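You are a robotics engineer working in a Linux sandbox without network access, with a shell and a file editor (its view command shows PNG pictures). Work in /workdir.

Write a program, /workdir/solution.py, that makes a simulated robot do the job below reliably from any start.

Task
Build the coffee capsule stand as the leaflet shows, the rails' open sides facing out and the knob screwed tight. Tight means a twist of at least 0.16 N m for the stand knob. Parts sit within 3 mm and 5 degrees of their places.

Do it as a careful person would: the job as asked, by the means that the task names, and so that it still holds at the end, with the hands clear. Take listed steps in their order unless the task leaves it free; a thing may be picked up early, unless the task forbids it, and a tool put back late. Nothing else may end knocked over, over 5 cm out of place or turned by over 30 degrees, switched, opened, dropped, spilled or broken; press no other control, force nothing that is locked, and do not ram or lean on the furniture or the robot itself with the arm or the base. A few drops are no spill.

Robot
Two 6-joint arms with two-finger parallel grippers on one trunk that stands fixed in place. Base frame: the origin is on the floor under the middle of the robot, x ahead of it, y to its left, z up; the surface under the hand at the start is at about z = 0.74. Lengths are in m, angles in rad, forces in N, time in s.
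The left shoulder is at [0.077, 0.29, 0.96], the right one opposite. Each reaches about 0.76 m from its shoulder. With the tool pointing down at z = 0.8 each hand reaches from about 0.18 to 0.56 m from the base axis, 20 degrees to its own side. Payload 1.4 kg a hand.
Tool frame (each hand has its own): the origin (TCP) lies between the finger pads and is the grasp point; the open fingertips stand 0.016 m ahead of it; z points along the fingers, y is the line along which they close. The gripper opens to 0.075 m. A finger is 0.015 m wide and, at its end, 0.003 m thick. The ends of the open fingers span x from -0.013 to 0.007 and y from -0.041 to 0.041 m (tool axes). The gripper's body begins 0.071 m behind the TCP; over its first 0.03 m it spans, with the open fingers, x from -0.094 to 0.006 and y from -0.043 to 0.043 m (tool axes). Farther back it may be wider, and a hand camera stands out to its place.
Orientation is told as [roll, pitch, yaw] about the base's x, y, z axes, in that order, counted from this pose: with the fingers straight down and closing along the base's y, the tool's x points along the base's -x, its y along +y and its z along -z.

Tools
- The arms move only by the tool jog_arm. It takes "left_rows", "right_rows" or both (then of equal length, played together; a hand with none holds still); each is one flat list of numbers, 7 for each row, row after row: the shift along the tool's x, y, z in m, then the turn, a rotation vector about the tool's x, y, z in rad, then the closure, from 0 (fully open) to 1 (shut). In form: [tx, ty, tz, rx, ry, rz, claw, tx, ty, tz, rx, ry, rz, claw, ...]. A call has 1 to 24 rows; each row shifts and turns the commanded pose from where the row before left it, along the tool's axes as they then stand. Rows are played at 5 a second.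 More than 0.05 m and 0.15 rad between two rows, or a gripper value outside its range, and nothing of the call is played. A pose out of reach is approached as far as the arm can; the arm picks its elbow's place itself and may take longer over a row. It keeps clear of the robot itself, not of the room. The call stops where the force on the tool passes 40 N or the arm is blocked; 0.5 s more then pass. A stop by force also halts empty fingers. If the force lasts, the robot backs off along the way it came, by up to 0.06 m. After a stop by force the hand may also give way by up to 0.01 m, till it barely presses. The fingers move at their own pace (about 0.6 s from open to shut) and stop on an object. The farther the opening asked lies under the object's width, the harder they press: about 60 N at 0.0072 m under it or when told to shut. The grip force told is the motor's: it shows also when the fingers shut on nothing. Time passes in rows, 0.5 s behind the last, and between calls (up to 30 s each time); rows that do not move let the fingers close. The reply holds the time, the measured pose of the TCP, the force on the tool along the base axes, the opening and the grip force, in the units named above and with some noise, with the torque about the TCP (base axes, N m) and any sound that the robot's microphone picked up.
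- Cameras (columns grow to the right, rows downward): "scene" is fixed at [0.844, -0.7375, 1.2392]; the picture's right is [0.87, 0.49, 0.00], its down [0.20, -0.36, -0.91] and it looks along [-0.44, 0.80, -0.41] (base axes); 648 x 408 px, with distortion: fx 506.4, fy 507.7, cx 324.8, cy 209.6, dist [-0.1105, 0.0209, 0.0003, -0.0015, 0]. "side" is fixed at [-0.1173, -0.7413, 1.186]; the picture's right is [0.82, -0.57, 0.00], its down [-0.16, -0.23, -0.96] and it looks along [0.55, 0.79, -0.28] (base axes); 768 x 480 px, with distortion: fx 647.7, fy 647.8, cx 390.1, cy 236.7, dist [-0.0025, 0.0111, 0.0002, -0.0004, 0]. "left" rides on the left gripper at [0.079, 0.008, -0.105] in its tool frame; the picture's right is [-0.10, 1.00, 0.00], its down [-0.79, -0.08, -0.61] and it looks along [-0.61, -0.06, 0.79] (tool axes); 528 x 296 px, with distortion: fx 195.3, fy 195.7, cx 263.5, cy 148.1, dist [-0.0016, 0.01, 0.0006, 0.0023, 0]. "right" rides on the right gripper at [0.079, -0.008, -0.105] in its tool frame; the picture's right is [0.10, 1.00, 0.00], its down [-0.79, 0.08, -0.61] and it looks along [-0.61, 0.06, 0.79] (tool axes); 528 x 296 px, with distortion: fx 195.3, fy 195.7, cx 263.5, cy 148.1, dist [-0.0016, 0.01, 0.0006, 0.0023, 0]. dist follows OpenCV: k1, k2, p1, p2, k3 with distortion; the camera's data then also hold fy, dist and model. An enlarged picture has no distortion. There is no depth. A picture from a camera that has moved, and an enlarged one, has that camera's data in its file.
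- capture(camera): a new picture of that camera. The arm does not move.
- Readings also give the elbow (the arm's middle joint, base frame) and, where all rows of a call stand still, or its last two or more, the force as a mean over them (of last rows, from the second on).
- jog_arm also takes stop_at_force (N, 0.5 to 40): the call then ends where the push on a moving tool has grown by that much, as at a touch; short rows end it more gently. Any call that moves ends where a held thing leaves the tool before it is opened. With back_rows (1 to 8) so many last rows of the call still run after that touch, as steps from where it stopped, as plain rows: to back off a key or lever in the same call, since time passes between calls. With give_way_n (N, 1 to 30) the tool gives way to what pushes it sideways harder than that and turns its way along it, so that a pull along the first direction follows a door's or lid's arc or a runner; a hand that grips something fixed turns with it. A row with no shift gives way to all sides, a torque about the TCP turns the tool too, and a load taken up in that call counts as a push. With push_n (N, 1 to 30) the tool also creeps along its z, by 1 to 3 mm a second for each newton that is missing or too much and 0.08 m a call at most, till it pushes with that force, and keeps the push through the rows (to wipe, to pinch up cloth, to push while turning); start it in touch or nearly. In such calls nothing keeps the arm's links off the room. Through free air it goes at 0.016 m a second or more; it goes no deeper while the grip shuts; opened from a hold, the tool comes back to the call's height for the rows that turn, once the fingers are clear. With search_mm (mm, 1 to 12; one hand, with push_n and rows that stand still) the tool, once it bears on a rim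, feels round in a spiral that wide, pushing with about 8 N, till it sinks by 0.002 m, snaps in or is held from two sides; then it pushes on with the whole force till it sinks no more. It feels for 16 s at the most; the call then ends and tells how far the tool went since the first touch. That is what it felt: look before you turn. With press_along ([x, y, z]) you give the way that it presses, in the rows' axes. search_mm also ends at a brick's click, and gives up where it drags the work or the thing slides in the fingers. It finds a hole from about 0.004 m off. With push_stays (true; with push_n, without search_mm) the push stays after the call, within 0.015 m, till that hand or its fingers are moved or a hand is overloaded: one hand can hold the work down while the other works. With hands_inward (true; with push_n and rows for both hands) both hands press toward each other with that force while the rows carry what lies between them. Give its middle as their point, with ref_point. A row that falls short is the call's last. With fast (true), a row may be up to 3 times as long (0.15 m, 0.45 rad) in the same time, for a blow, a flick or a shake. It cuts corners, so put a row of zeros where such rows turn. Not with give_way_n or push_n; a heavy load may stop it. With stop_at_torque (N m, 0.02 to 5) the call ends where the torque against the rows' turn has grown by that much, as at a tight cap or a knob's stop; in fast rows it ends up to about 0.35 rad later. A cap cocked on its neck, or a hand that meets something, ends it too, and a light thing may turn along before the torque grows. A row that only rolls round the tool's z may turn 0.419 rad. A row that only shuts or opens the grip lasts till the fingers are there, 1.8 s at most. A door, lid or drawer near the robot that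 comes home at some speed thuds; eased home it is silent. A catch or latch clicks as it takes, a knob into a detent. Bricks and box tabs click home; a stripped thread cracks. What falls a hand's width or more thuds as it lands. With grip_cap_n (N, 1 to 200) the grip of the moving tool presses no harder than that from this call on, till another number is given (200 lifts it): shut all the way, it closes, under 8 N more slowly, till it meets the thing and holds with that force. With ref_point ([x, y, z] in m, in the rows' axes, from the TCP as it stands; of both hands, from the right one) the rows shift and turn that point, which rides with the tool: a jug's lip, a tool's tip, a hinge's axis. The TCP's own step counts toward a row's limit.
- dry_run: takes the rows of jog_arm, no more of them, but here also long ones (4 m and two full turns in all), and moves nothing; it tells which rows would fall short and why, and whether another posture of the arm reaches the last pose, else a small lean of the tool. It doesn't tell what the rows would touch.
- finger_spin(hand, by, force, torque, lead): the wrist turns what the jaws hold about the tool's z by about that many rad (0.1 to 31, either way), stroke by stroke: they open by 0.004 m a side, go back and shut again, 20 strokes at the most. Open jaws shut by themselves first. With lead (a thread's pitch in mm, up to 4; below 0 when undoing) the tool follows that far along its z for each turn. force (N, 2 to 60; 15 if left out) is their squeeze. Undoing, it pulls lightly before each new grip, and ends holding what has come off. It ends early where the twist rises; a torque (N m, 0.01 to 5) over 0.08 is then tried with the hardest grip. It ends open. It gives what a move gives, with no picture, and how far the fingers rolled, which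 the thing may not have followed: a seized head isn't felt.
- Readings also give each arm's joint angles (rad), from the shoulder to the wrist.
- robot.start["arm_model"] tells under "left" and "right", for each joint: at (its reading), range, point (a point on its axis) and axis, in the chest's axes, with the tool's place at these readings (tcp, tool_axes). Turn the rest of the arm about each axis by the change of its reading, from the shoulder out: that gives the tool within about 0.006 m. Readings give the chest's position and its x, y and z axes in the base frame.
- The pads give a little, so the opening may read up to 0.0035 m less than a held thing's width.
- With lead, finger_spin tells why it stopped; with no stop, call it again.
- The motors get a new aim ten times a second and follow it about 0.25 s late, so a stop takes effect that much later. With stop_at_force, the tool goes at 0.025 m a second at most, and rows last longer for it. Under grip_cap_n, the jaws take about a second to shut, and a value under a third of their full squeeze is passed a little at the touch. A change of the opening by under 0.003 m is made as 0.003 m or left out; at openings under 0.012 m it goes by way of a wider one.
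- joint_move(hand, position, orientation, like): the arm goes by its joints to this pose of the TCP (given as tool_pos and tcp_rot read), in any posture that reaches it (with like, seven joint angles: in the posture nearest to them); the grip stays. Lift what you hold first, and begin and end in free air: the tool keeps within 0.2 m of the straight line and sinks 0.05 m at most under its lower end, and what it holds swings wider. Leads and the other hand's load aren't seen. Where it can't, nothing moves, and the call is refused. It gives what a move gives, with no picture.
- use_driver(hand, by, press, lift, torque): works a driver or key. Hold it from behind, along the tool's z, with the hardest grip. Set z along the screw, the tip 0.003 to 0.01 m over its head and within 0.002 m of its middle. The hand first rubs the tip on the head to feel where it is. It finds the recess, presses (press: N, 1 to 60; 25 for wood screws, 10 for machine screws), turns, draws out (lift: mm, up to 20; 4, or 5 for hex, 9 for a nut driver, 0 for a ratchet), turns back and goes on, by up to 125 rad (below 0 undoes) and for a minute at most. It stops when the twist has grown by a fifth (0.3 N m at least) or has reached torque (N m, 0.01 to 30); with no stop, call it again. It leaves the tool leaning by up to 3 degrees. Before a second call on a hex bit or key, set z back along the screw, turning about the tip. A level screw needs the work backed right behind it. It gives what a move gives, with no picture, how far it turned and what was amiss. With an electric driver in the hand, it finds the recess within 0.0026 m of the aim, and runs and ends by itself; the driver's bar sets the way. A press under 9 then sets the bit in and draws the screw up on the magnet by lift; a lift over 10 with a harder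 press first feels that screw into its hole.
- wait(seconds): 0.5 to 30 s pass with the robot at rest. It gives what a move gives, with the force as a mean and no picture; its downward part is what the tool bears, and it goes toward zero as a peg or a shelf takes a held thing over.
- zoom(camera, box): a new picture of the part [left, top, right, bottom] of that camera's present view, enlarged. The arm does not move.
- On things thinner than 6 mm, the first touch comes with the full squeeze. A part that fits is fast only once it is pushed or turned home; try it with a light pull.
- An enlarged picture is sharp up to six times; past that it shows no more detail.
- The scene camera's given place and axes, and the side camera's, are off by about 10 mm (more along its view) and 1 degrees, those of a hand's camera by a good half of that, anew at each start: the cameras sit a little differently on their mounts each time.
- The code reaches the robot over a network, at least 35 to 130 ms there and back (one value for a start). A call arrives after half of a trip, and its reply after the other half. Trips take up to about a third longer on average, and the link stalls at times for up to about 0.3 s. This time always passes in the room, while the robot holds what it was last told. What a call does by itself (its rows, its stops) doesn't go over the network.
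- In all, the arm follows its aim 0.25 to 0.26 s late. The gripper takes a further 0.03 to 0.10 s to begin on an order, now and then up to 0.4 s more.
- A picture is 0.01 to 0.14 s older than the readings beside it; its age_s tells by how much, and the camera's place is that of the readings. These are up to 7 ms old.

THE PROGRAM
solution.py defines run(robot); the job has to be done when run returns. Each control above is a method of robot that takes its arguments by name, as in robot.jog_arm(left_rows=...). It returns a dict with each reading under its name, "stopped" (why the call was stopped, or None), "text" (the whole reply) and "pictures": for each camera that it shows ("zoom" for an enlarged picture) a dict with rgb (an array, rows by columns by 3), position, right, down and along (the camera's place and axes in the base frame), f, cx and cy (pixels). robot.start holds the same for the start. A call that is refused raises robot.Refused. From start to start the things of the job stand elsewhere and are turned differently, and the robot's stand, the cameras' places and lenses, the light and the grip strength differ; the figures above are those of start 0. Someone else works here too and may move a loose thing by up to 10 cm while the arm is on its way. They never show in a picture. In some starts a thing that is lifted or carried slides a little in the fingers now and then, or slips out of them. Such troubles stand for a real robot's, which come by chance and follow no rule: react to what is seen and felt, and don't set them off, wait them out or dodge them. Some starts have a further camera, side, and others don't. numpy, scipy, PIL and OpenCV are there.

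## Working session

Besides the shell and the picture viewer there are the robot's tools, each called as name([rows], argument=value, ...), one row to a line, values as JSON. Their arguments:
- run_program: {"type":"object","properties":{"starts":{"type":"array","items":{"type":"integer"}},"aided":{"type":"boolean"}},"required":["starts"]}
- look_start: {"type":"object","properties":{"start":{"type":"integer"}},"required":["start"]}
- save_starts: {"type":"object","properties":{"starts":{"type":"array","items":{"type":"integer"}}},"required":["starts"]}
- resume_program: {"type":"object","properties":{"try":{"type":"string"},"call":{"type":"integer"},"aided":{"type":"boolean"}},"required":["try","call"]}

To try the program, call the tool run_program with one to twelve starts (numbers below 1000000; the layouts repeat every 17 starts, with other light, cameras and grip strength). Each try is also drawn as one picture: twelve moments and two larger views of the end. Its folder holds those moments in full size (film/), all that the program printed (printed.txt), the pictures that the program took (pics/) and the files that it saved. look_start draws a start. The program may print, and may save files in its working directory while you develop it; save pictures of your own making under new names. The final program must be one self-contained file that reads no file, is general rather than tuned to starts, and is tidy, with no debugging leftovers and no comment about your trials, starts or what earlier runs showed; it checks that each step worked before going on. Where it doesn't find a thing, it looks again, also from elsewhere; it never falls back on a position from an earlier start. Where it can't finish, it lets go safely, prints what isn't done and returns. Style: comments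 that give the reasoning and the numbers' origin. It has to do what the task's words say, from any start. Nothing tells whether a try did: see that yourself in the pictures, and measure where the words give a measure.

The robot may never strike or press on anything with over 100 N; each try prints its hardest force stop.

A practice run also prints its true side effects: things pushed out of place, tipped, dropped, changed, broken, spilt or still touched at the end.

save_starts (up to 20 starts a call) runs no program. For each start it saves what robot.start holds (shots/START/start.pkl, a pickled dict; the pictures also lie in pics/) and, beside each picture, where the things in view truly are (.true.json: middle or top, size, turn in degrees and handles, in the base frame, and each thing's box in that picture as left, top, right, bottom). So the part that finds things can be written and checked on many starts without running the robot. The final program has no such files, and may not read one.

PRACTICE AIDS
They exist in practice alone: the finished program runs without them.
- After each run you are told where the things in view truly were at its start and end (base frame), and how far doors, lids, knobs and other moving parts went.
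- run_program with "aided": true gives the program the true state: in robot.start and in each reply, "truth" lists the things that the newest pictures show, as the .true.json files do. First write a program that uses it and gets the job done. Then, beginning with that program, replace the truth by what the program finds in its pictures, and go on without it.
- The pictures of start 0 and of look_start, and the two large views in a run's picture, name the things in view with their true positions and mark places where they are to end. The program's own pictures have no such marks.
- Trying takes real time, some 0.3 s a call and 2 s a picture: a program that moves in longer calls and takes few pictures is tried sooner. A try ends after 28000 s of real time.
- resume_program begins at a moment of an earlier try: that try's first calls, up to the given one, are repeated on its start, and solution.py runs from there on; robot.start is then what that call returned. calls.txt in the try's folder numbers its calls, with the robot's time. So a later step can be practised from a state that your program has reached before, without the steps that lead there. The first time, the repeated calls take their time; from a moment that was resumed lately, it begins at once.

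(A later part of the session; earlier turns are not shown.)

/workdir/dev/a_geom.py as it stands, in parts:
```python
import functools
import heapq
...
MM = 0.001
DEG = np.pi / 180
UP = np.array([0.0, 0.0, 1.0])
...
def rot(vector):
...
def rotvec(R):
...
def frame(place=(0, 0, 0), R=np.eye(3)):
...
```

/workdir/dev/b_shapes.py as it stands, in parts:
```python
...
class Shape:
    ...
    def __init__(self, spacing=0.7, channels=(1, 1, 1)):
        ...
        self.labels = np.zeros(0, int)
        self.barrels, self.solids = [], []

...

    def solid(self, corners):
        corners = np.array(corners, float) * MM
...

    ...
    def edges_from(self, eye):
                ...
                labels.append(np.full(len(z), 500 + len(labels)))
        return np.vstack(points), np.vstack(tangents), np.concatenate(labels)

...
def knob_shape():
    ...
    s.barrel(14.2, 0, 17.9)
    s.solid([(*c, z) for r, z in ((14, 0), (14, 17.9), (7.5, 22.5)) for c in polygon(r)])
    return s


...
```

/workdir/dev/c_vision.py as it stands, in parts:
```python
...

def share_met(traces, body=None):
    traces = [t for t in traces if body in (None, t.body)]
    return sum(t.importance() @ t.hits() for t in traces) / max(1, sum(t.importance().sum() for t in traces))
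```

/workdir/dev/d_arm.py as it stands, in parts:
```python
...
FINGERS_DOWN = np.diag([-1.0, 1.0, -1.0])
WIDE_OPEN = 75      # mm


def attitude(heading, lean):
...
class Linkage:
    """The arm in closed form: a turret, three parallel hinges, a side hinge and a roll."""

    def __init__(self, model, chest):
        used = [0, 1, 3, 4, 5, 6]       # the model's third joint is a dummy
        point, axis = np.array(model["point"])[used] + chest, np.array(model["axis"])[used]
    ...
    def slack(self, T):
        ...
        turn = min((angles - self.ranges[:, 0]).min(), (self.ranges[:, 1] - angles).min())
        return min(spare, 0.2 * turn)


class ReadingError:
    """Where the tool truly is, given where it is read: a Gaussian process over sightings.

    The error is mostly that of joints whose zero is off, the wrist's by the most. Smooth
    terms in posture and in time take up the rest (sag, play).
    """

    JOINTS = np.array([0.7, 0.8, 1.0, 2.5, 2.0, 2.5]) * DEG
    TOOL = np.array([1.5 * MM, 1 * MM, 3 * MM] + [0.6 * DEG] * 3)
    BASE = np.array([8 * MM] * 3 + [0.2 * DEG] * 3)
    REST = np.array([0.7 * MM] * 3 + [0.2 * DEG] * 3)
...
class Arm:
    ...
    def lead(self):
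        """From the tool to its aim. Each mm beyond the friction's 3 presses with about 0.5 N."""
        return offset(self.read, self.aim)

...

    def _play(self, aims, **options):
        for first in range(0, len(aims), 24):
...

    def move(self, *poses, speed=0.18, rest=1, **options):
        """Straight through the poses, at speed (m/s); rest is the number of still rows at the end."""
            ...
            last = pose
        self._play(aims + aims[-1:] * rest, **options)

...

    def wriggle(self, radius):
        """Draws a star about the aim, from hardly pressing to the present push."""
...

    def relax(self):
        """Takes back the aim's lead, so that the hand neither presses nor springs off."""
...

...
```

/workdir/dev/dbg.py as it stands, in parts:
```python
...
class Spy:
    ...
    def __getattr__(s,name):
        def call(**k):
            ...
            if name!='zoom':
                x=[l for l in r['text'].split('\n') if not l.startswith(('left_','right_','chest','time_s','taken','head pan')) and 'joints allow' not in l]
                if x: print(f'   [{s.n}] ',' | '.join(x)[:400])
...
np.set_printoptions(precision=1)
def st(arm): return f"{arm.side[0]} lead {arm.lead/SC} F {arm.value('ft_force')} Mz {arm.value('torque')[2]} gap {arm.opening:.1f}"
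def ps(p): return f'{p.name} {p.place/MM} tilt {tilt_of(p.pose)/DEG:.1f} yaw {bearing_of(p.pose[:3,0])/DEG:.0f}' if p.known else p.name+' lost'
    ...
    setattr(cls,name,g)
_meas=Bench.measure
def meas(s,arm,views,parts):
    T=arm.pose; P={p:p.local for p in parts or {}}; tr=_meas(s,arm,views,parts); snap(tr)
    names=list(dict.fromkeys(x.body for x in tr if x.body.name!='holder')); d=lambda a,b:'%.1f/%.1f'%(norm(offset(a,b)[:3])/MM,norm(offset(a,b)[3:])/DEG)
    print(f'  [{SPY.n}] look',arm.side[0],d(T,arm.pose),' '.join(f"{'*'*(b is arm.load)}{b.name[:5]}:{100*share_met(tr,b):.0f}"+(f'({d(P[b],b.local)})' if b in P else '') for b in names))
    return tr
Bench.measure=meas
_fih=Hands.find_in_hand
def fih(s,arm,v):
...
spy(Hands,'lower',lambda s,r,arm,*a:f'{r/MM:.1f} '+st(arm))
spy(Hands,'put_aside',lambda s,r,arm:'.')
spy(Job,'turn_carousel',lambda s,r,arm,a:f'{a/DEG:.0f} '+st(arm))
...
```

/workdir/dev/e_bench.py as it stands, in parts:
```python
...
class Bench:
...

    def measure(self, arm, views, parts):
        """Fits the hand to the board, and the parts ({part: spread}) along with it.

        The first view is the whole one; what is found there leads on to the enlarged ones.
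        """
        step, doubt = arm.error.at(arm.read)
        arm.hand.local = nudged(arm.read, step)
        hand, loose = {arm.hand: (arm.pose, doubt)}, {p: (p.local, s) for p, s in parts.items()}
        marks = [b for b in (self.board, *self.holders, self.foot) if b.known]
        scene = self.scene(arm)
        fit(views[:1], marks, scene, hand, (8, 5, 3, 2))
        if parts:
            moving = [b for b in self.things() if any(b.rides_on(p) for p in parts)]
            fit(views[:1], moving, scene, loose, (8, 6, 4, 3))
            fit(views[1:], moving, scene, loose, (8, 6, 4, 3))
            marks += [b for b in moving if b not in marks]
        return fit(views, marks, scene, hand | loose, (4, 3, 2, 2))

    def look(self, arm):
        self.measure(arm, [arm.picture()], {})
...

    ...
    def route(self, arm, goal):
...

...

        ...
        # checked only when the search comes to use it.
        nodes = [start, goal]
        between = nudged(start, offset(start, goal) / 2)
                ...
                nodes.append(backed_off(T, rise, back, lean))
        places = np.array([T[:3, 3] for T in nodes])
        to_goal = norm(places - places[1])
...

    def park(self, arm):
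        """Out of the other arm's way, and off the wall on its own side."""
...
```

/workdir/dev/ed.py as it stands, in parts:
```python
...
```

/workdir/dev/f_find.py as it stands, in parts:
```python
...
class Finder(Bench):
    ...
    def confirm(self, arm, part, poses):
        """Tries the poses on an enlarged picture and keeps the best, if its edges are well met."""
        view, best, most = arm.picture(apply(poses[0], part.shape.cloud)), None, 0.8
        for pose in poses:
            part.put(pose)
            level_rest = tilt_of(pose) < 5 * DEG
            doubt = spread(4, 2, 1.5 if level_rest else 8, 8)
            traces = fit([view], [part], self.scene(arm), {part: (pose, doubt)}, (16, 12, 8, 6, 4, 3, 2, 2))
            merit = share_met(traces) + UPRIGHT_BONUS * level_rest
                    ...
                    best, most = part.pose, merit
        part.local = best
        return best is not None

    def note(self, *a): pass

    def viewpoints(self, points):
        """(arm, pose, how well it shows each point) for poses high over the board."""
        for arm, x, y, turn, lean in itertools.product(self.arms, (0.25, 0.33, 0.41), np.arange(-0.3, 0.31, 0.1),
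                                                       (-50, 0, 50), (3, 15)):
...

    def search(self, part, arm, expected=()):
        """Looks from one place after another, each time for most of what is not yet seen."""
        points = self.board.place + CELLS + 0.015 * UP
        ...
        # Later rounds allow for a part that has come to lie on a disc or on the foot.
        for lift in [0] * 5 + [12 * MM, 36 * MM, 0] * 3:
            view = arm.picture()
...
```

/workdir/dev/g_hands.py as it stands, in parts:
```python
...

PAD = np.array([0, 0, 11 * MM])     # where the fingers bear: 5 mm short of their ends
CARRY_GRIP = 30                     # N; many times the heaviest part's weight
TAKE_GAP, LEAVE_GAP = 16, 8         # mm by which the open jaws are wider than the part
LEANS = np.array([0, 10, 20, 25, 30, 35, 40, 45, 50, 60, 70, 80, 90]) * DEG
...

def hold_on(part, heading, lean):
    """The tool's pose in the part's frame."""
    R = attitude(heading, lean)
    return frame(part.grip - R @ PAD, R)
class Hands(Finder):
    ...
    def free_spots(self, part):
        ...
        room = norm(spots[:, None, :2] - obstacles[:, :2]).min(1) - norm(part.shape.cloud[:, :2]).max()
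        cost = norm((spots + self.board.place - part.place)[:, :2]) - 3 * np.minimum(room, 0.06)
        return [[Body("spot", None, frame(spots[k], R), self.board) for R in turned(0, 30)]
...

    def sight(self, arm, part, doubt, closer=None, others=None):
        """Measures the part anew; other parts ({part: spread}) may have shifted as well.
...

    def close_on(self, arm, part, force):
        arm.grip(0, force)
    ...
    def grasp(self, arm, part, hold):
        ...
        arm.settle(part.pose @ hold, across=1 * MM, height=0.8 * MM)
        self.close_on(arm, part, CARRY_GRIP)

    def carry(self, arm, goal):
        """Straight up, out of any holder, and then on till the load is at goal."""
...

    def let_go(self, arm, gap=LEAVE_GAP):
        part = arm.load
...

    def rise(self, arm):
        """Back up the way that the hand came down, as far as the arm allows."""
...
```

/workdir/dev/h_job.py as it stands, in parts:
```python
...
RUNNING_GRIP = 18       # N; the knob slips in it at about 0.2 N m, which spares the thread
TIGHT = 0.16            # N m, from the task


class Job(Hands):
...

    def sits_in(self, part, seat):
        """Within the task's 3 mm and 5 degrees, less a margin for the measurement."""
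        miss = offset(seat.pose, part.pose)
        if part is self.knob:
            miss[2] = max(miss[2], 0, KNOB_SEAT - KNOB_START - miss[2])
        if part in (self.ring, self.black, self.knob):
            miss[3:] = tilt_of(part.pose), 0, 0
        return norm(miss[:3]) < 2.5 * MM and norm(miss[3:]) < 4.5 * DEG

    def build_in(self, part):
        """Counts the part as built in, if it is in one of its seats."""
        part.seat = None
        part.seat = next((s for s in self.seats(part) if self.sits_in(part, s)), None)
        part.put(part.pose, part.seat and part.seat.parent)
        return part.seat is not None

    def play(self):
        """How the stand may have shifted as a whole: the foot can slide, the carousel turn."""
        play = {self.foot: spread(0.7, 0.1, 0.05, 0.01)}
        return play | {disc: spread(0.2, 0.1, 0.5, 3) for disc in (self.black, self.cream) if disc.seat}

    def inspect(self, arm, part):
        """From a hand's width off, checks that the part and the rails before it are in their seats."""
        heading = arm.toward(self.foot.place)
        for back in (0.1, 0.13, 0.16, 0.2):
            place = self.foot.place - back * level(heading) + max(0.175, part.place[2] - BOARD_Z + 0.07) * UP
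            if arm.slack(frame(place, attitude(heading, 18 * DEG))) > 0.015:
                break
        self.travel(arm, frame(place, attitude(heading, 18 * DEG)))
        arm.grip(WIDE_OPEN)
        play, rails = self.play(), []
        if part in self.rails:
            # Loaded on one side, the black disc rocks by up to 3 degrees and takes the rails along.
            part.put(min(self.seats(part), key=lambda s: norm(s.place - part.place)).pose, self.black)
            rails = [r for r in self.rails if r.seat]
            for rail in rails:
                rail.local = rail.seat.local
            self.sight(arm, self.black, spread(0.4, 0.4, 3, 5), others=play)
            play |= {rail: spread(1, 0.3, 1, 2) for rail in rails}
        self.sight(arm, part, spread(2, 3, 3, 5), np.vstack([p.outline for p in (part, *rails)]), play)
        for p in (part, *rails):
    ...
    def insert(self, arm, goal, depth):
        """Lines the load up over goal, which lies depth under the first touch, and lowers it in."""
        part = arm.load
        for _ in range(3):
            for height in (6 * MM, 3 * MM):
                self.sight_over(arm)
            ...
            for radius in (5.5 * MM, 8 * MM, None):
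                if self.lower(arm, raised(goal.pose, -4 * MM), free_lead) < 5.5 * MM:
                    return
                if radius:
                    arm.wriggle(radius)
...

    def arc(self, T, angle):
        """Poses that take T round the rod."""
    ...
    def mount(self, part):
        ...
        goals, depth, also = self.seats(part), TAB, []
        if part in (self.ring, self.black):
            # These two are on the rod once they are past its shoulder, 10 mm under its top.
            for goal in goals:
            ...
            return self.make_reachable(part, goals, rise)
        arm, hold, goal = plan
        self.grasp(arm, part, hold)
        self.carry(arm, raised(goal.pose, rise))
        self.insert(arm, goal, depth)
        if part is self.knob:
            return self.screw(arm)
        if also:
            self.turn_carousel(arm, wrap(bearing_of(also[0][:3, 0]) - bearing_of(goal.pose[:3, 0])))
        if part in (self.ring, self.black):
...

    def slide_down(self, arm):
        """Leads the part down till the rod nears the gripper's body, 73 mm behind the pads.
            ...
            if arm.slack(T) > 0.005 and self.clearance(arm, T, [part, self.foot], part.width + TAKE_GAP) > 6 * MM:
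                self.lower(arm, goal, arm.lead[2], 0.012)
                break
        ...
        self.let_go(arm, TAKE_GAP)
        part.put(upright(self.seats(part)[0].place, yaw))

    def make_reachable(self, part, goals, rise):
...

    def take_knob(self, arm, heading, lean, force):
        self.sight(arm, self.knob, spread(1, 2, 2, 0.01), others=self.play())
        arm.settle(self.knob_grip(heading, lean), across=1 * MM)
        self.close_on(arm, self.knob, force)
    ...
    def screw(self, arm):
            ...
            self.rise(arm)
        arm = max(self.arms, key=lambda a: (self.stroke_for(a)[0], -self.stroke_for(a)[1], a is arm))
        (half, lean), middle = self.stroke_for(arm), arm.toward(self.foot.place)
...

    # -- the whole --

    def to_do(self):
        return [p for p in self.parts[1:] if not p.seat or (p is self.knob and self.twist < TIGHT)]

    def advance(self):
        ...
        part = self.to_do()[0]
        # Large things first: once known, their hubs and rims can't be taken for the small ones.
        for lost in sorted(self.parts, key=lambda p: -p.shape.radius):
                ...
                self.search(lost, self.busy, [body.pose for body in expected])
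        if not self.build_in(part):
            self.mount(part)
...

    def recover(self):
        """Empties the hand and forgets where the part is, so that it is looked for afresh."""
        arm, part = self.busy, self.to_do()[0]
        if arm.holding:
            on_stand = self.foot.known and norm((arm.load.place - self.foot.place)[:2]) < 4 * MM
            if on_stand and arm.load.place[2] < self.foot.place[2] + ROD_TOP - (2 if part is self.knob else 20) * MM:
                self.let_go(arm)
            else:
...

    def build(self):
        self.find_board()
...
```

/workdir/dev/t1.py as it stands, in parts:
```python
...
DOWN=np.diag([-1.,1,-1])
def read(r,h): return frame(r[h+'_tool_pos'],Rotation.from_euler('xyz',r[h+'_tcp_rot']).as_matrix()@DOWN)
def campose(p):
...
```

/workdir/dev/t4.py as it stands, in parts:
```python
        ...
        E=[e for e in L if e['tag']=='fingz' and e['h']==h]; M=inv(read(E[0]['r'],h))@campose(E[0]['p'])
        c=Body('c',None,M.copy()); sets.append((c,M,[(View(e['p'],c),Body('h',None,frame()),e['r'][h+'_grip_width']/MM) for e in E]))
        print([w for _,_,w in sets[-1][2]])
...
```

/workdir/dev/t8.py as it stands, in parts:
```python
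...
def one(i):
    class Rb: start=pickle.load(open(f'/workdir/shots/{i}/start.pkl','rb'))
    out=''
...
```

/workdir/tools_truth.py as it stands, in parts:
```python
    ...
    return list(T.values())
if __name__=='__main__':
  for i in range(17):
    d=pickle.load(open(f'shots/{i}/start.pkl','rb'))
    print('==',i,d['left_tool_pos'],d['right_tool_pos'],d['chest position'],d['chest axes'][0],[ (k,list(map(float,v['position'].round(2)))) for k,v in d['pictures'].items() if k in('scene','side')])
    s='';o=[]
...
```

View /workdir/v/a.png

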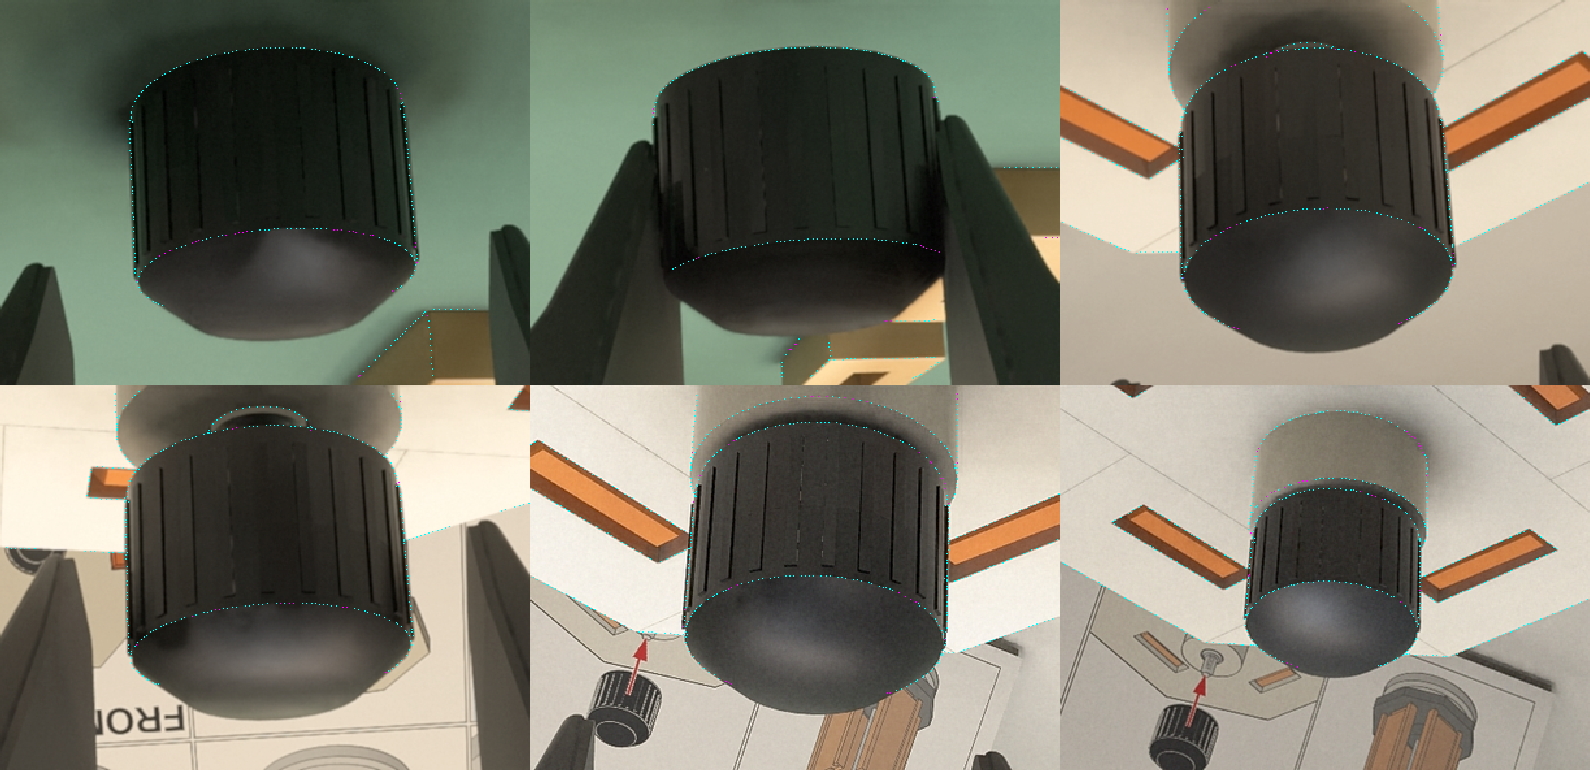

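```bash
cd /workdir/dev; python3 - <<'E'
from ed import sub
sub('b_shapes.py',
'self.barrels, self.solids = [], []','self.barrels, self.crests, self.solids = [], [], []',
'''    def solid(self, corners):''','''    def crest(self, radius, z):
        """A blunt rim: only its far side shows, against the background."""
        self.crests.append((radius * MM, z * MM))

    def solid(self, corners):''',
'''        return np.vstack(points), np.vstack(tangents), np.concatenate(labels)''',
'''        for radius, z in self.crests:
            a = bearing_of(-eye) + np.arange(-1, 1, self.spacing / radius)
            points.append(np.c_[radius * np.cos(a), radius * np.sin(a), z + 0 * a])
            tangents.append(np.c_[-np.sin(a), np.cos(a), 0 * a])
            labels.append(np.full(len(a), 500 + len(labels)))
        return np.vstack(points), np.vstack(tangents), np.concatenate(labels)''')
E
cat > t12.py <<'E'
exec(open('t11.py').read().split('HELD=')[0])
A=j.left; A.hand.local=frame(); A.camera.local=frame(); P=j.knob
for n,el in ((423,28),(429,18),(451,35),(468,25),(656,35),(732,42)):
    v=V(n); best=None
    for e in (el-8,el,el+8):
      for dist in (.125,.145,.17,.2,.23):
        d=unit(v.rays(v.size/2)); up=unit(np.array([0,1,0])-d*d[1]); z=np.cos(e*DEG)*up-np.sin(e*DEG)*d; x=unit(np.cross([1,0,0],z)); R=np.c_[x,np.cross(z,x),z]
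        P.put(frame(d*dist-z*.011,R)); s=spread(4,8,5,5); seek([v],P,[P],s); tr=fit([v],[P],[P],{P:(P.local,s)},(4,3,2,2))
        if best is None or share_met(tr)>best[0]: best=share_met(tr),P.local
    P.local=best[1]; out=[]
    for r in (8,8.5,9,9.5):
        sh=Shape(.4); sh.crest(r,22); b=Body('c',sh,P.local); t=Trace(v,b,[]); t.match(10); g=t.gradient()@P.local[:3,2]; dz=t.miss/g/MM; out.append('%.2f+-%.2f'%(22+np.median(dz),np.median(abs(dz-np.median(dz)))))
    eye=apply(inv(P.local),[0,0,0]); print(n,'%.2f'%best[0],'el %.0f'%(np.arctan2(eye[2]-.02,norm(eye[:2]))/DEG),*out)
E
python3 t12.py
```

```text
423 0.88 el 18 22.27+-0.03 22.10+-0.02 21.94+-0.01 21.80+-0.02
429 0.77 el 13 22.16+-0.02 22.06+-0.01 21.94+-0.01 21.83+-0.02
451 0.93 el 27 22.49+-0.04 22.23+-0.02 21.96+-0.01 21.69+-0.03
468 0.95 el 18 22.30+-0.03 22.14+-0.01 21.96+-0.01 21.80+-0.02
656 0.89 el 28 22.47+-0.04 22.21+-0.02 21.94+-0.01 21.67+-0.03
732 0.96 el 31 22.57+-0.04 22.25+-0.02 21.94+-0.02 21.63+-0.04
```

```bash
cd /workdir/dev; python3 - <<'E'
from ed import sub
sub('b_shapes.py',
'''    s.solid([(*c, z) for r, z in ((14, 0), (14, 17.9), (7.5, 22.5)) for c in polygon(r)])''',
'''    s.crest(9, 21.95)
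    s.solid([(*c, z) for r, z in ((14, 0), (14, 17.9), (9, 21.95)) for c in polygon(r)])''')
sub('d_arm.py',
'''    """The arm in closed form: a turret, three parallel hinges, a side hinge and a roll."""
''','''    """The arm in closed form: a turret, three parallel hinges, a side hinge and a roll."""

    STIFFNESS = np.array([80, 80, 80, 10, 10, 10])      # N m a rad, from the sag under a known load
''',
'''        return min(spare, 0.2 * turn)
''','''        return min(spare, 0.2 * turn)

    def pressing(self, T, push, twist=0.0):
        """The aim for which fingers that are held at T push straight down (N) and twist (N m).

        An aim straight under T would not do: the soft wrist would push as hard outward as down.
        """
        _, _, points, axes = self.solve(T)
        torques = (axes * (np.cross(apply(T, PAD) - points, -push * UP) + twist * UP)).sum(1)
        for point, turn in zip(points[::-1], (axes * (torques / self.STIFFNESS)[:, None])[::-1]):
            T = frame(point, rot(turn)) @ frame(-point) @ T
        return T
''',
'''WIDE_OPEN = 75      # mm
''','''WIDE_OPEN = 75                      # mm
PAD = np.array([0, 0, 11 * MM])     # where the fingers bear: 5 mm short of their ends
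''',
('    def _play(self','    def move('),
'''    def play(self, aims, **options):
        for first in range(0, len(aims), 24):
            way, rows = [self.aim, *aims[first:first + 24]], []
            for step in (inv(A) @ B for A, B in itertools.pairwise(way)):
                rows += [*step[:3, 3], *rotvec(step[:3, :3]), 1 - self.gap / WIDE_OPEN]
            try:
                self.reply = self.robot.jog_arm(**{self.side + "_rows": [float(v) for v in rows]}, **options)
            except self.robot.Refused as refusal:
                raise Trouble(f"the {self.side} arm refused: {refusal}") from refusal
            self.aim = self.read if self.reply["stopped"] else way[-1]
            self.hand.local = nudged(self.read, self.error.at(self.read)[0])
            self.hand.shape = hand_shape(round(self.opening))
            if self.reply["stopped"]:
                raise Trouble(f"the {self.side} arm stopped: {self.reply['stopped']}")

''',
'self._play(','self.play(',
('    def wriggle(','    def relax('),
'''    def wriggle(self, aim, radius):
        """Draws a star about an aim at which the load just touches, while the push grows to 2 N."""
        star = [nudged(aim, np.r_[radius * np.sin(k * np.pi / 3) * level(k * np.pi / 17),
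                                  0, 0, 4 * radius * np.sin(k * np.pi / 8)]) for k in range(1, 49)]
        self.play([self.linkage.pressing(T, push) for T, push in zip(star, np.linspace(0, 2, 48))])

''',
'''From the tool to its aim. Each mm beyond the friction's 3 presses with about 0.5 N.''',
'''From the tool to its aim. Each mm beyond the friction's 3 presses with about 0.3 N.''')

sub('e_bench.py',
('    def measure(self','    def look('),
'''    def measure(self, arm, views, parts):
        """Fits the hand to the board in the first view, then all with the parts ({part: spread})."""
        step, doubt = arm.error.at(arm.read)
        arm.hand.local = nudged(arm.read, step)
        hand, loose = {arm.hand: (arm.pose, doubt)}, {p: (p.local, s) for p, s in parts.items()}
        marks, scene = [self.board, *self.holders], self.scene(arm)
        fit(views[:1], marks, scene, hand, (8, 5, 3, 2))
        for part in filter(parts.__contains__, self.parts):
            # To the camera, a part is as uncertain as all that lies between the two.
            doubts = [s for p, s in parts.items() if part.rides_on(p)]
            if part is not arm.load:
                doubts.append(spread(1.2, 1.2, 0.2, 0.2))
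            seek(views, part, scene, norm(np.transpose(doubts)))
        moved = [b for b in self.things() if any(b.rides_on(p) for p in parts)]
        return fit(views, marks + moved, scene, hand | loose, (4, 3, 2, 2))

''',
('''        nodes = [start, goal]''','''        places = np'''),
'''        nodes = [start, goal, self.parking(arm)]
        between = nudged(start, offset(start, goal) / 2)
        anchors = start, between, goal, frame(start[:3, 3], goal[:3, :3]), frame(goal[:3, 3], start[:3, :3])
        for T, rise, back, lean in itertools.product(anchors, (0, 0.04, 0.09, 0.15, 0.22),
                                                     (-0.06, 0, 0.06, 0.14), (0, 0.3)):
            if rise or back:
                nodes.append(backed_off(T, rise, back, lean))
''',
('    def park(self',None),
'''    def parking(self, arm):
        """Out of the other arm's way, and off the wall on its own side."""
        y = np.clip(self.board.place[1] + arm.sign * 0.4, -0.42, 0.42)
        return frame([0.3, y, 1.0], attitude(0, 15 * DEG))

    def park(self, arm):
        if norm(offset(arm.pose, self.parking(arm))[:3]) > 0.02:
            arm.move(*self.route(arm, self.parking(arm)))
''')

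sub('f_find.py',
('''            traces = fit([view], [part], self.scene(arm), {part''','''            merit ='''),
'''            for _ in range(2):
                seek([view], part, self.scene(arm), doubt)
                traces = fit([view], [part], self.scene(arm), {part: (pose, doubt)}, (5, 3, 2, 2))
''',
'''        part.local = best
        return best is not None
''','''        part.local = best
        if part.known:
            # Distance is what a picture tells worst: what nearly touches the ground lies on it.
            sight_line, hover = part.place - arm.camera.place, (part.outline[:, 2] - self.ground(part.outline)).min()
            if abs(hover) < 5 * MM:
                part.put(frame(-hover * sight_line / sight_line[2]) @ best)
        return part.known
''',
'''def search(self, part, arm, expected=()):
        """Looks from one place after another, each time for most of what is not yet seen."""''',
'''def search(self, part, arm, expected=(), height=0.0):
        """Looks from one place after another, each time for most of what is not yet seen."""''',
'[0] * 5 + [12 * MM, 36 * MM, 0] * 3:','[height] * 5 + [12 * MM, 36 * MM, height] * 3:')

sub('g_hands.py',
'''PAD = np.array([0, 0, 11 * MM])     # where the fingers bear: 5 mm short of their ends
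CARRY_GRIP = 30                     # N; many times the heaviest part's weight
''','''FIRM_GRIP, RAIL_GRIP = 45, 30       # N; the rails' walls are thin
''',
'''

def hold_on(''','''# Between flat pads a part can slide along them, and pivot about the line of the jaws.
IN_HAND = np.array([2.5 * MM, 0.7 * MM, 2.5 * MM, 1.5 * DEG, 6 * DEG, 1.5 * DEG])


def hold_on(''',
'''self.board.place - part.place)[:, :2])''','''self.board.place - part.last_pose[:3, 3])[:, :2])''',
('    def sight(self','    def close_on('),
'''    def sight(self, arm, part, doubt=IN_HAND, closer=None, others=None, least=0.65):
        """Measures the part anew; other parts ({part: spread}) may have shifted as well.

        The enlarged picture shows the part, or else the points given as closer. At least
        that share of its edges has to be met. A poor fit is taken as the start of a new one,
        since it may have brought other edges into view.
        """
        parts = {**(others or {}), part: doubt}
        bodies = [arm.hand, *parts]
        views = [arm.picture(), arm.picture(part.outline if closer is None else closer)]
        best, traces = [b.local for b in bodies], None
        for _ in range(3):
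            tried = self.measure(arm, views, parts)
            if share_met(tried, part) > least:
                best, traces, least = [b.local for b in bodies], tried, share_met(tried, part) + 0.05
            if least > 0.9:
                break
        for body, local in zip(bodies, best):
            body.local = local
        if traces is None:
            raise Trouble(f"the {part.name} is not where it should be")
        arm.error.learn(arm.read, arm.pose)
        return traces

''',
'''        self.close_on(arm, part, CARRY_GRIP)''','''        part.last_pose = part.pose
        self.close_on(arm, part, RAIL_GRIP if part in self.rails else FIRM_GRIP)''',
('    def carry(self','    def let_go('),
'''    def on_rod(self, part):
        """This near the axis and under the rod's top, a part can only have the rod in its hole."""
        x, y, z = part.place - self.foot.place
        return part not in self.rails and np.hypot(x, y) < 0.012 and z < ROD_TOP

    def lift(self, arm):
        """Straight up, out of a holder or a slot, or off the rod."""
        over_rod = BOARD_Z + ROD_TOP + 0.015 - arm.load.place[2]
        self.rise(arm, over_rod if self.on_rod(arm.load) else min(0.025, over_rod))
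        self.check_grip(arm)
        if self.on_rod(arm.load):
            raise Trouble(f"the {arm.load.name} does not come off the rod")

    def carry(self, arm, goal):
        self.lift(arm)
        self.sight(arm, arm.load)
        self.travel(arm, goal @ inv(arm.load.local))
        self.check_grip(arm)

    def lower(self, arm, goal, sag, stride=5 * MM):
        """Takes the load down to goal, or till it bears with about 3 N. Returns the height left.

        sag is the aim's lead in free air. The trim against friction is bounded, or it would
        wind up against the rod and drag the foot.
        """
        trim, bound = np.zeros(6), spread(2, 0, 0.5, 0.5)
        for _ in range(40):
            miss = offset(arm.pose, goal @ inv(arm.load.local))
            if miss[2] > -1 * MM or arm.lead[2] < sag[2] - 11 * MM:
                break
            step = miss + sag + trim - arm.lead
            step[2] = -np.clip(-miss[2], 3 * MM, stride)
            trim = np.clip(trim + 0.4 * miss, -bound, bound)
            arm.shift(step)
            self.check_grip(arm)
        return arm.load.place[2] - goal[2, 3]

''',
('    def rise(self',None),
'''    def rise(self, arm, height=0.04):
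        """Back up the way that the hand came down, as far as the arm allows."""
        ways = [T for T in steps(arm.pose, raised(arm.pose, height), 0.005, 1) if arm.slack(T) > 0.003]
        if ways and height > 0:
            arm.move(ways[-1], speed=0.05)

    def set_down(self, arm, spot):
        part = arm.load
        self.carry(arm, raised(spot.pose, 0.03))
        if part in self.rails:
            self.insert(arm, spot, TAB)
        else:
            self.lower(arm, raised(spot.pose, -0.01), arm.lead)
        self.let_go(arm)
        self.rise(arm)

    def put_aside(self, arm):
        """Stands the load on a free spot; failing that, brings it as low as it goes and opens."""
        part = arm.load
        with contextlib.suppress(Trouble):
            self.sight(arm, part)
        hold, gap = inv(part.local), part.width + LEAVE_GAP
        spots = [spot for spots in self.free_spots(part)[:20]
                 for spot in sorted(spots, key=lambda s: self.strain(arm, s.pose @ hold))[:3]]
        for spot in spots:
            T = spot.pose @ hold
            if (min(arm.slack(T), arm.slack(raised(T, 0.03))) > 0.01
                    and self.clearance(arm, raised(T, 5 * MM), [part], gap) > 4 * MM):
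                with contextlib.suppress(Trouble):
                    self.lift(arm)
                    self.travel(arm, raised(T, 0.03))
                    return self.set_down(arm, spot)
                break
        self.lower(arm, raised(part.pose, -0.25), arm.lead, 0.01)
        self.let_go(arm)
        self.rise(arm)
''')
sub('a_geom.py','import functools','import contextlib\nimport functools')
E
```

```text
(no output)
```

```bash
cd /workdir/dev; python3 - <<'E'
from ed import sub
sub('c_vision.py',
('def share_met(',None),
'''def share_met(traces, body=None):
    """The share of the traced edges, or of one body's, that the pictures show."""
    traces = [t for t in traces if body in (None, t.body)]
    return sum(t.importance() @ t.hits() for t in traces) / max(10, sum(t.importance().sum() for t in traces))
''')
sub('g_hands.py',
'''    def let_go(self''','''    def looseness(self):
        """How the stand may have shifted: the foot can slide, the discs can turn and rock."""
        discs = {disc: spread(0.1, 0.1, 0.7, 3) for disc in (self.black, self.cream) if disc.seat}
        return {self.foot: spread(0.7, 0.01, 0.01, 0.01)} | discs

    def sight_over(self, arm):
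        """Measures the load together with the stand below it."""
        outline = arm.load.outline
        traces = self.sight(arm, arm.load, closer=np.vstack([outline, outline - 0.03 * UP]), others=self.looseness())
        stand = [t for t in traces if t.body.rides_on(self.foot)]
        if sum(len(t.points) for t in stand) > 60 and share_met(stand) < 0.4:
            raise Trouble("the stand is not where it was")

    def insert(self, arm, goal, depth):
        """Lines the load up over goal, which lies depth under the first touch, and lowers it in."""
        part = arm.load
        for _ in range(3):
            for height in (6 * MM, 3 * MM):
                self.sight_over(arm)
                arm.settle(raised(goal.pose, depth + height) @ inv(part.local), apply(part.local, part.bottom))
            sag = arm.lead
            # The fits leave 0.4 to 0.5 mm, less than the arm's jitter: a part that stands on
            # an edge is stirred under a light push till it drops in.
            for radius in (4.5 * MM, 5.5 * MM, 7 * MM, None):
                if self.lower(arm, raised(goal.pose, -4 * MM), sag) < 5.5 * MM:
                    return
                if radius:
                    touch = raised(goal.pose, part.place[2] - goal.place[2]) @ inv(part.local)
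                    arm.wriggle(nudged(arm.reading_for(touch), sag), radius)
            arm.move(raised(goal.pose, depth + 0.015) @ inv(part.local), speed=0.03)
        raise Trouble(f"the {part.name} does not go in")

    def let_go(self''',
'''        self.lower(arm, raised(part.pose, -0.25), arm.lead, 0.01)
        self.let_go(arm)
        self.rise(arm)
''','''        if arm.holding:
            self.lower(arm, raised(part.pose, -0.25), arm.lead, 0.01)
            self.let_go(arm)
''')
sub('h_job.py',
('    def sits_in(','    def arc('),
'''    def sits_in(self, part, seat):
        """Within the task's 3 mm and 5 degrees, less a margin for the measurement."""
        miss = offset(seat.pose, part.pose)
        if self.on_rod(part):
            miss[:2] = 0
        if part is self.knob:
            miss[2] = max(miss[2], 0, KNOB_SEAT - KNOB_START - miss[2])
        if part in (self.ring, self.black, self.knob):
            miss[3:] = tilt_of(part.pose), 0, 0
        return norm(miss[:3]) < 2.5 * MM and norm(miss[3:]) < 4.5 * DEG

    def build_in(self, part):
        """Counts the part as built in, if it is in one of its seats."""
        part.seat = None
        seat = next((s for s in self.seats(part) if self.sits_in(part, s)), None)
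        if seat:
            self.suppose(part, seat)
        else:
            part.put(part.pose)
        return seat is not None

    def suppose(self, part, seat):
        """Takes the part to be right in the seat; on the rod it keeps its turn, the knob its height."""
        part.put(part.pose, seat.parent)
        local = seat.local if part in self.rails else frame(seat.local[:3, 3], part.local[:3, :3])
        part.seat, part.local = seat, frame(part.local[2, 3] * UP) if part is self.knob else local

    def inspect(self, arm, part=None):
        """From a hand's width off, checks the stand, its rails and the part that was just let go."""
        heading, height = arm.toward(self.foot.place), 0.235 if part is self.cream or self.cream.seat else 0.175
        views = [frame(self.foot.place - back * level(heading) + height * UP, attitude(heading, 18 * DEG))
                 for back in (0.1, 0.13, 0.16, 0.2)]
        self.travel(arm, next((T for T in views if arm.slack(T) > 0.015), views[-1]))
        arm.grip(WIDE_OPEN)
        if part:
            part.seat = None
            self.suppose(part, min(self.seats(part), key=lambda s: norm(s.place - part.place)))
        if part is None or part in self.rails:
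            # Loaded on one side, the black disc rocks by up to 3 degrees and takes the rails along.
            loose = {p: 3 * doubt for p, doubt in self.looseness().items()}
            try:
                self.sight(arm, self.top(), loose[self.top()], others=loose, least=0.45)
            except Trouble:
                self.foot.lose()
                raise
        checked = {r: spread(1, 0.5, 1, 2) for r in self.rails if r.seat and not self.cream.seat}
        if part:
            checked[part] = spread(2 if part in self.rails else 0.2, 3, 2, 5)
        if checked:
            main = part or min(checked, key=lambda r: norm(r.place - arm.camera.place))
            self.sight(arm, main, checked[main], np.vstack([p.outline for p in checked]), self.looseness() | checked)
        for p in checked:
            if not self.build_in(p):
                raise Trouble(f"the {p.name} is not in its seat")

    def top(self):
        """What the stand is best told by."""
        return next((disc for disc in (self.cream, self.black) if disc.seat), self.foot)

    def find_stand(self):
        top = self.top()
        probe, local = Part(top.name, top.shape, top.rests), frame() if top is self.foot else top.local
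        probe.last_pose = (self.board.pose if self.foot.last_pose is None else self.foot.last_pose) @ local
        self.search(probe, self.busy, height=local[2, 3])
        self.foot.put(upright([*probe.place[:2], BOARD_Z], bearing_of((probe.pose @ inv(local))[:3, 0])))
        self.sight(self.busy, top, spread(0.1, 0.01, 0.01, 0.01), others={self.foot: spread(3, 0.01, 0.01, 0.01)}, least=0.45)

''',
'''        arm, hold, goal = plan
        self.grasp(arm, part, hold)
        self.carry(arm, raised(goal.pose, rise))
        self.insert(arm, goal, depth)
        if part is self.knob:
            return self.screw(arm)
''','''        arm, hold, goal = plan
        self.grasp(arm, part, hold)
        self.carry(arm, raised(goal.pose, rise))
        if part is self.knob:
            self.start_thread(arm, goal, depth)
            return self.screw(arm)
        self.insert(arm, goal, depth)
''',
'''        if part in (self.ring, self.black):
            self.slide_down(arm)''','''        if part in (self.ring, self.black):
            self.slide_down(arm, sag)''',
'''        self.insert(arm, goal, depth)
        if also''','''        sag = self.insert(arm, goal, depth)
        if also''',
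'def slide_down(self, arm):','def slide_down(self, arm, sag):',
'self.lower(arm, goal, arm.lead[2], 0.012)','self.lower(arm, goal, sag, 0.012)',
'''        part.put(upright(self.seats(part)[0].place, yaw))
''','''        part.put(upright(part.place, yaw))
''',
('    def take_knob(','''        arm = max(self.arms'''),
'''    def sight_knob(self, arm):
        self.sight(arm, self.knob, spread(0.2, 1, 0.5, 0.01), others=self.looseness())

    def leave_knob(self, arm):
        self.let_go(arm, 12)
        self.knob.put(frame([*self.foot.place[:2], self.knob.place[2]]), self.foot)

    def start_thread(self, arm, goal, depth):
        """Sets the knob on the stud and turns it in the same grip, till it withstands a light pull."""
        for _ in range(3):
            self.insert(arm, goal, depth)
            T = frame([*self.foot.place[:2], self.knob.place[2]], goal.pose[:3, :3]) @ inv(self.knob.local)
            way = [T, *itertools.takewhile(lambda T: arm.slack(T) > 0.01, self.arc(T, -60 * DEG))]
            arm.move(*[arm.linkage.pressing(T, 1.5) for T in way])
            arm.move(arm.linkage.pressing(way[-1], -2.5))
            caught = self.knob.place[2] < BOARD_Z + ROD_TOP + 1 * MM
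            if caught:
                self.leave_knob(arm)
                return self.rise(arm)
            arm.move(raised(T, 0.015))
        raise Trouble("the knob's thread does not catch")

    def screw(self, arm):
        """Runs the knob down stroke by stroke, about six turns of a 1 mm thread, then tightens it."""
''',
('''            self.sight(arm, self.knob, spread(1, 2, 2, 0.01), others=self.play())
        heights''','''    # -- the whole'''),
'''            self.sight_knob(arm)
        heights, running = [], []
        while len(heights) < 9 or heights[-9] - heights[-1] > 0.5 * MM:
            arm.move(*self.arc(self.knob_grip(heading_of(arm.pose), lean), wrap(middle + half - heading_of(arm.pose))))
            self.sight_knob(arm)
            heights.append(self.knob.local[2, 3])
            arm.settle(self.knob_grip(middle + half, lean), across=1 * MM)
            self.close_on(arm, self.knob, RUNNING_GRIP)
            # Near the seat the stroke goes in pieces, to end soon after the twist has risen.
            near = heights[-1] < KNOB_SEAT + 1.2 * MM
            way = [arm.linkage.pressing(T, 0.7) for T in self.arc(self.knob_grip(middle + half, lean), -2 * half)]
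            for piece in np.array_split(way, min(8, len(way)) if near else 1):
                arm.move(*piece, rest=2)
                running.append(self.twist_read(arm))
                if near and running[-1] > 0.14 and self.tighten(arm, np.clip(np.median(running), 0.04, 0.1)):
                    self.leave_knob(arm)
                    self.rise(arm)
                    return self.inspect(arm, self.knob)
            self.leave_knob(arm)
        raise Trouble("the knob does not run down its thread")

    def tighten(self, arm, friction):
        """Winds the soft wrist up a little at a time, to nearly twice the twist asked for.

        The hand presses down meanwhile, or the foot would turn on the mat at about 0.3 N m.
        friction is what the torque read while the knob ran free.
        """
        arm.relax()
        arm.grip(0, 55)
        T, twists, wanted = arm.pose, [0.0, 0.0], 1.8 * TIGHT
        while len(twists) < 30 and min(twists[-2:]) < wanted and arm.slack(T) > 0.01:
            T = self.arc(T, -max(wanted + 0.08 - twists[-1], 0) / Linkage.STIFFNESS[-1])[-1]
            arm.move(arm.linkage.pressing(T, 4), speed=0.04, rest=3)
            twists.append(self.twist_read(arm) - friction)
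        self.twist = max(min(pair) for pair in itertools.pairwise(twists))
        arm.relax()
        arm.grip(0, RUNNING_GRIP)
        return self.twist > ENOUGH

''',
'''TIGHT = 0.16            # N m, from the task
''','''TIGHT = 0.16            # N m, from the task
ENOUGH = 1.3 * TIGHT    # as measured, which is uncertain by about 0.03 N m
''',
'self.twist < TIGHT)]','self.twist < ENOUGH)]',
('''        # Large things first''','''        if not self.build_in(part)'''),
'''        if not self.foot.known:
            self.find_stand()
        # Large things first: once known, their hubs and rims can't be taken for the small ones.
        for lost in sorted(self.parts, key=lambda p: -p.shape.radius):
            if not lost.known:
                near_stand = lost.last_pose is not None and norm((lost.last_pose[:3, 3] - self.foot.place)[:2]) < 0.05
                self.search(lost, self.busy, [seat.pose for seat in self.seats(lost)[:3] if near_stand])
''',
('''    def recover(self)''','''    def build(self)'''),
'''    def empty(self, arm):
        """What is well down the rod, or on its thread, is let go there; all else is put aside."""
        part = arm.load
        if arm.holding:
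            depth = {self.ring: 0.015, self.black: 0.015, self.knob: 0.002}.get(part, np.inf)
            if self.on_rod(part) and part.place[2] < BOARD_Z + ROD_TOP - depth:
                self.let_go(arm)
            else:
                self.put_aside(arm)
        elif part:
            part.lose()
            arm.load = None
        self.rise(arm)

    def recover(self):
        """Empties the hand, checks the stand and forgets the part, so that it is looked for afresh."""
        self.empty(self.busy)
        for part in self.to_do()[:1]:
            part.lose()
        if self.foot.known:
            self.inspect(self.busy)

''')
sub('g_hands.py',
'''        """Lines the load up over goal, which lies depth under the first touch, and lowers it in."""''',
'''        """Lines the load up over goal, which lies depth under the first touch, and lowers it in.

        Returns the sag, as lower takes it.
        """''',
'''< 5.5 * MM:
                    return
''','''< 5.5 * MM:
                    return sag
''')
E
grep -n "play()" *.py | head
```

```text
(no output)
```

```bash
cd /workdir/dev; python3 - <<'E'
from ed import sub
sub('f_find.py',
'''            for _ in range(2):
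                seek([view], part, self.scene(arm), doubt)
                traces = fit([view], [part], self.scene(arm), {part: (pose, doubt)}, (5, 3, 2, 2))
''','''            for _ in range(2):
                seek([view], part, scene, doubt)
                traces = fit([view], [part], scene, {part: (pose, doubt)}, (5, 3, 2, 2))
''',
'''None, 0.8
''','''None, 0.8
        scene = [part, *self.scene(arm)]
''')
sub('h_job.py',
('''        checked = {r:''','''    def top('''),
'''        checked = {rail: spread(1, 0.5, 1, 2) for rail in self.rails if rail.seat}
        if part:
            checked[part] = spread(2 if part in self.rails else 0.2, 3, 2, 5)
        if checked:
            main = part or min(checked, key=lambda r: norm(r.place - arm.camera.place))
            closer = np.vstack([p.outline for p in (checked if main in self.rails else [main])])
            traces = self.sight(arm, main, checked[main], closer, self.looseness() | checked, least=-1)
            for p in checked:
                hidden = p is not part and sum(len(t.points) for t in traces if t.body is p) < 60
                if not (hidden or share_met(traces, p) > 0.55) or not self.build_in(p):
                    p.lose()
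        for p in checked:
            if not p.seat:
                raise Trouble(f"the {p.name} is not in its seat")

''',
('''        self.sight(self.busy, top, spread(0.1''','''    def arc('''),
'''        loose = self.looseness() | {self.foot: spread(3, 0.01, 0.01, 0.01)}
        self.sight(self.busy, top, loose[top], others=loose, least=0.45)

''')
sub('dbg.py',
('_fih=Hands','def note('),'',
"    T=arm.pose; P=","    record(s,arm,views,parts); T=arm.pose; P=",
"_meas=Bench.measure\n",'''_meas=Bench.measure
def bodies_of(s): return [s.board,*s.parts,s.left.hand,s.right.hand,s.left.camera,s.right.camera]
def record(s,arm,views,parts):
    B=bodies_of(s)
    with open('states.pkl','ab') as f: pickle.dump(dict(n=SPY.n,arm=arm.side,views=len(views),state=[(b.local,B.index(b.parent) if b.parent else None) for b in B],parts={B.index(p):d for p,d in parts.items()},
        load=[a.load and B.index(a.load) for a in s.arms],read=arm.read,err=arm.error.at(arm.read),opening=[a.opening for a in s.arms]),f)
''',
"and 'joints allow' not in l]","and 'joints allow' not in l and not l.startswith('stops so far')]",
"spy(Hands,'put_aside'","spy(Job,'start_thread',lambda s,r,arm,*a:f'{s.knob.local[2,3]/MM:.1f}')\nspy(Job,'find_stand',lambda s,r:ps(s.foot))\nspy(Hands,'put_aside'",
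"def st(arm): return f\"{arm.side[0]} lead {arm.lead/SC} F {arm.value('ft_force')} Mz {arm.value('torque')[2]} gap {arm.opening:.1f}\"",
"def st(arm): return f\"{arm.side[0]} lead {arm.lead[:3]/MM} gap {arm.opening:.1f}\"")
E
cat ../tools_truth.py; cat > dry.py <<'E'
"""kinematic dry run with perfect vision"""
import pickle,glob,json,time,sys,traceback
sys.path.insert(0,'/workdir')
exec(''.join(open(f).read() for f in sorted(glob.glob('/workdir/dev/[a-h]_*.py'))))
np.set_printoptions(precision=0,suppress=True,linewidth=200)
from tools_truth import truth
class Mock:
    class Refused(Exception): pass
    def __init__(s,i):
        s.start=pickle.load(open(f'/workdir/shots/{i}/start.pkl','rb')); s.n=0; s.rows=0; s.T={}; s.worst=(1,); s.slack=1
    def jog_arm(s,**k):
        side='left' if 'left_rows' in k else 'right'; arm=getattr(s.job,side); T=s.T.get(side,arm.read); s.n+=1
        for r in np.reshape(k[side+'_rows'],(-1,7)):
            assert norm(r[:3])<=.05 and norm(r[3:6])<=.15,r
            T=T@frame(r[:3],rot(r[3:6])); s.rows+=1; s.slack=min(s.slack,arm.linkage.slack(T))
        s.T[side]=T; w=(1-r[6])*75
        if w==0: w=min((p for p in s.job.parts[1:] if p.known),key=lambda p:norm(p.outline-apply(T,PAD)).min()+.1*norm(p.place-apply(T,PAD))).width if not arm.load else arm.load.width
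        tq=.4 if s.job.knob.known and s.job.knob.place[2]<BOARD_Z+KNOB_SEAT-.002 else .05
        return {'stopped':None,side+'_tool_pos':T[:3,3],side+'_tcp_rot':Rotation.from_matrix(T[:3,:3]@FINGERS_DOWN).as_euler('xyz'),side+'_grip_width':w*MM,side+'_torque':[0,0,tq]}
share_met=lambda *a:1.0
Arm.picture=lambda s,p=None:None
class Dry(Job):
    log=[]
    def find_board(s):
        s.board.local=frame([*s.true['foot'][:2,3],BOARD_Z])
        for a in s.arms: a.move(frame([.34,a.sign*.28,1],attitude(-a.sign*45*DEG,20*DEG)))
        s.setup(s)
    def measure(s,*a): return []
    def search(s,p,arm,expected=(),height=0):
        if p.last_pose is None or p.name=='foot':
            p.put(s.true[p.name])
            if p is s.ring:
                o=list(s.viewpoints(s.board.place+CELLS[:2])); a,T,_=o[s.rng.integers(len(o))]; s.travel(a,T)
        else: p.put(p.last_pose)
    def lower(s,arm,goal,sag,stride=.005):
        Job.lower(s,arm,goal,sag,.02) if goal[2,3]>.7 else 0
        floor=BOARD_Z-(arm.load.shape.cloud@goal[2,:3]).min()
        arm.move(raised(goal,max(.004,floor-goal[2,3]))@inv(arm.load.local)); return .004
    def sight_knob(s,arm): s.knob.local[2,3]=max(KNOB_SEAT,s.kz); s.kz-=.0006
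    def start_thread(s,arm,goal,depth):
        s.kz=KNOB_START; P=Linkage.pressing; Linkage.pressing=lambda l,T,p,t=0:P(l,T,max(p,0),t)
        try: Job.start_thread(s,arm,goal,depth)
        finally: Linkage.pressing=P
    def plan(s,p,*a,**k):
        r=Job.plan(s,p,*a,**k); s.log.append(p.name[:2]+(f':{r[0].side[0]}{lean_of(r[1])/DEG:.0f}{r[2].name[:2]}' if r else '-')); return r
    def recover(s):
        s.bad+=1
        if s.bad>3: raise Hopeless('dry')
        Job.recover(s)
def dry(i,setup=lambda j:0,seed=0):
    m=Mock(i); j=m.job=Dry(m); j.log=[]; j.bad=0; j.setup=setup; j.rng=np.random.default_rng(seed); j.true={}
    for t in truth(i).values():
        for name,word,dz in (('foot','foot',0),('bearing','bearing',0),('black disc','black',0),('cream disc','cream',0),('knob','knob',0)):
            if word in t['name']:
                j.true[name]=upright([*t['centre'][:2],BOARD_Z],t.get('yaw',0)*DEG*(name!='foot'))
                if t.get('tilt',0)>20: j.true[name]=frame([t['centre'][0]+.003,t['centre'][1],.750],rot([0,-40*DEG,0]))
    t=time.time()
    try: j.build(); [j.park(a) for a in j.arms]; res='ok'
    except (Trouble,Hopeless) as e: res='FAIL '+str(e)
    log=' '.join(k+(f'x{n}' if n>1 else '') for k,n in ((k,len(list(g))) for k,g in itertools.groupby(j.log)))
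    print(i,res,m.n,'%.0fs'%(time.time()-t),'slack %.0f'%(m.slack/MM),log,flush=True); return j
if __name__=='__main__':
    for i in map(int,sys.argv[1:]): dry(i,seed=i)
E
python3 dry.py 0 1
```

```text
import json,glob,pickle
def truth(i):
    T={}
    for f in glob.glob(f'/workdir/shots/{i}/pics/*.true.json'):
        for t in json.load(open(f))['things']:
            T[(t['name'],tuple(t['centre']))]=t
    return list(T.values())
if __name__=='__main__':
  for i in range(17):
    d=pickle.load(open(f'shots/{i}/start.pkl','rb'))
    print('==',i,d['left_tool_pos'],d['right_tool_pos'],d['chest position'],d['chest axes'][0],[ (k,list(map(float,v['position'].round(2)))) for k,v in d['pictures'].items() if k in('scene','side')])
    s='';o=[]
    for t in sorted(truth(i),key=lambda t:t['name']):
        if any(w in t['name'] for w in ['stand','rail','bearing','work board']): s+=f"{t['name'].replace('capsule ','').replace('stand ','')} {t['centre']} {t.get('yaw')} {t.get('size') if i<3 or 'board' in t['name'] else ''}; ".replace(', ',',').replace('0.','.')
        else: o.append(t['name'])
    print(s); print('   other:',sorted(set(o))[:6])Traceback (most recent call last):
  File "/workdir/dev/dry.py", line 63, in <module>
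    for i in map(int,sys.argv[1:]): dry(i,seed=i)
                                    ~~~^^^^^^^^^^
  File "/workdir/dev/dry.py", line 52, in dry
    for t in truth(i).values():
             ^^^^^^^^^^^^^^^
AttributeError: 'list' object has no attribute 'values'
```

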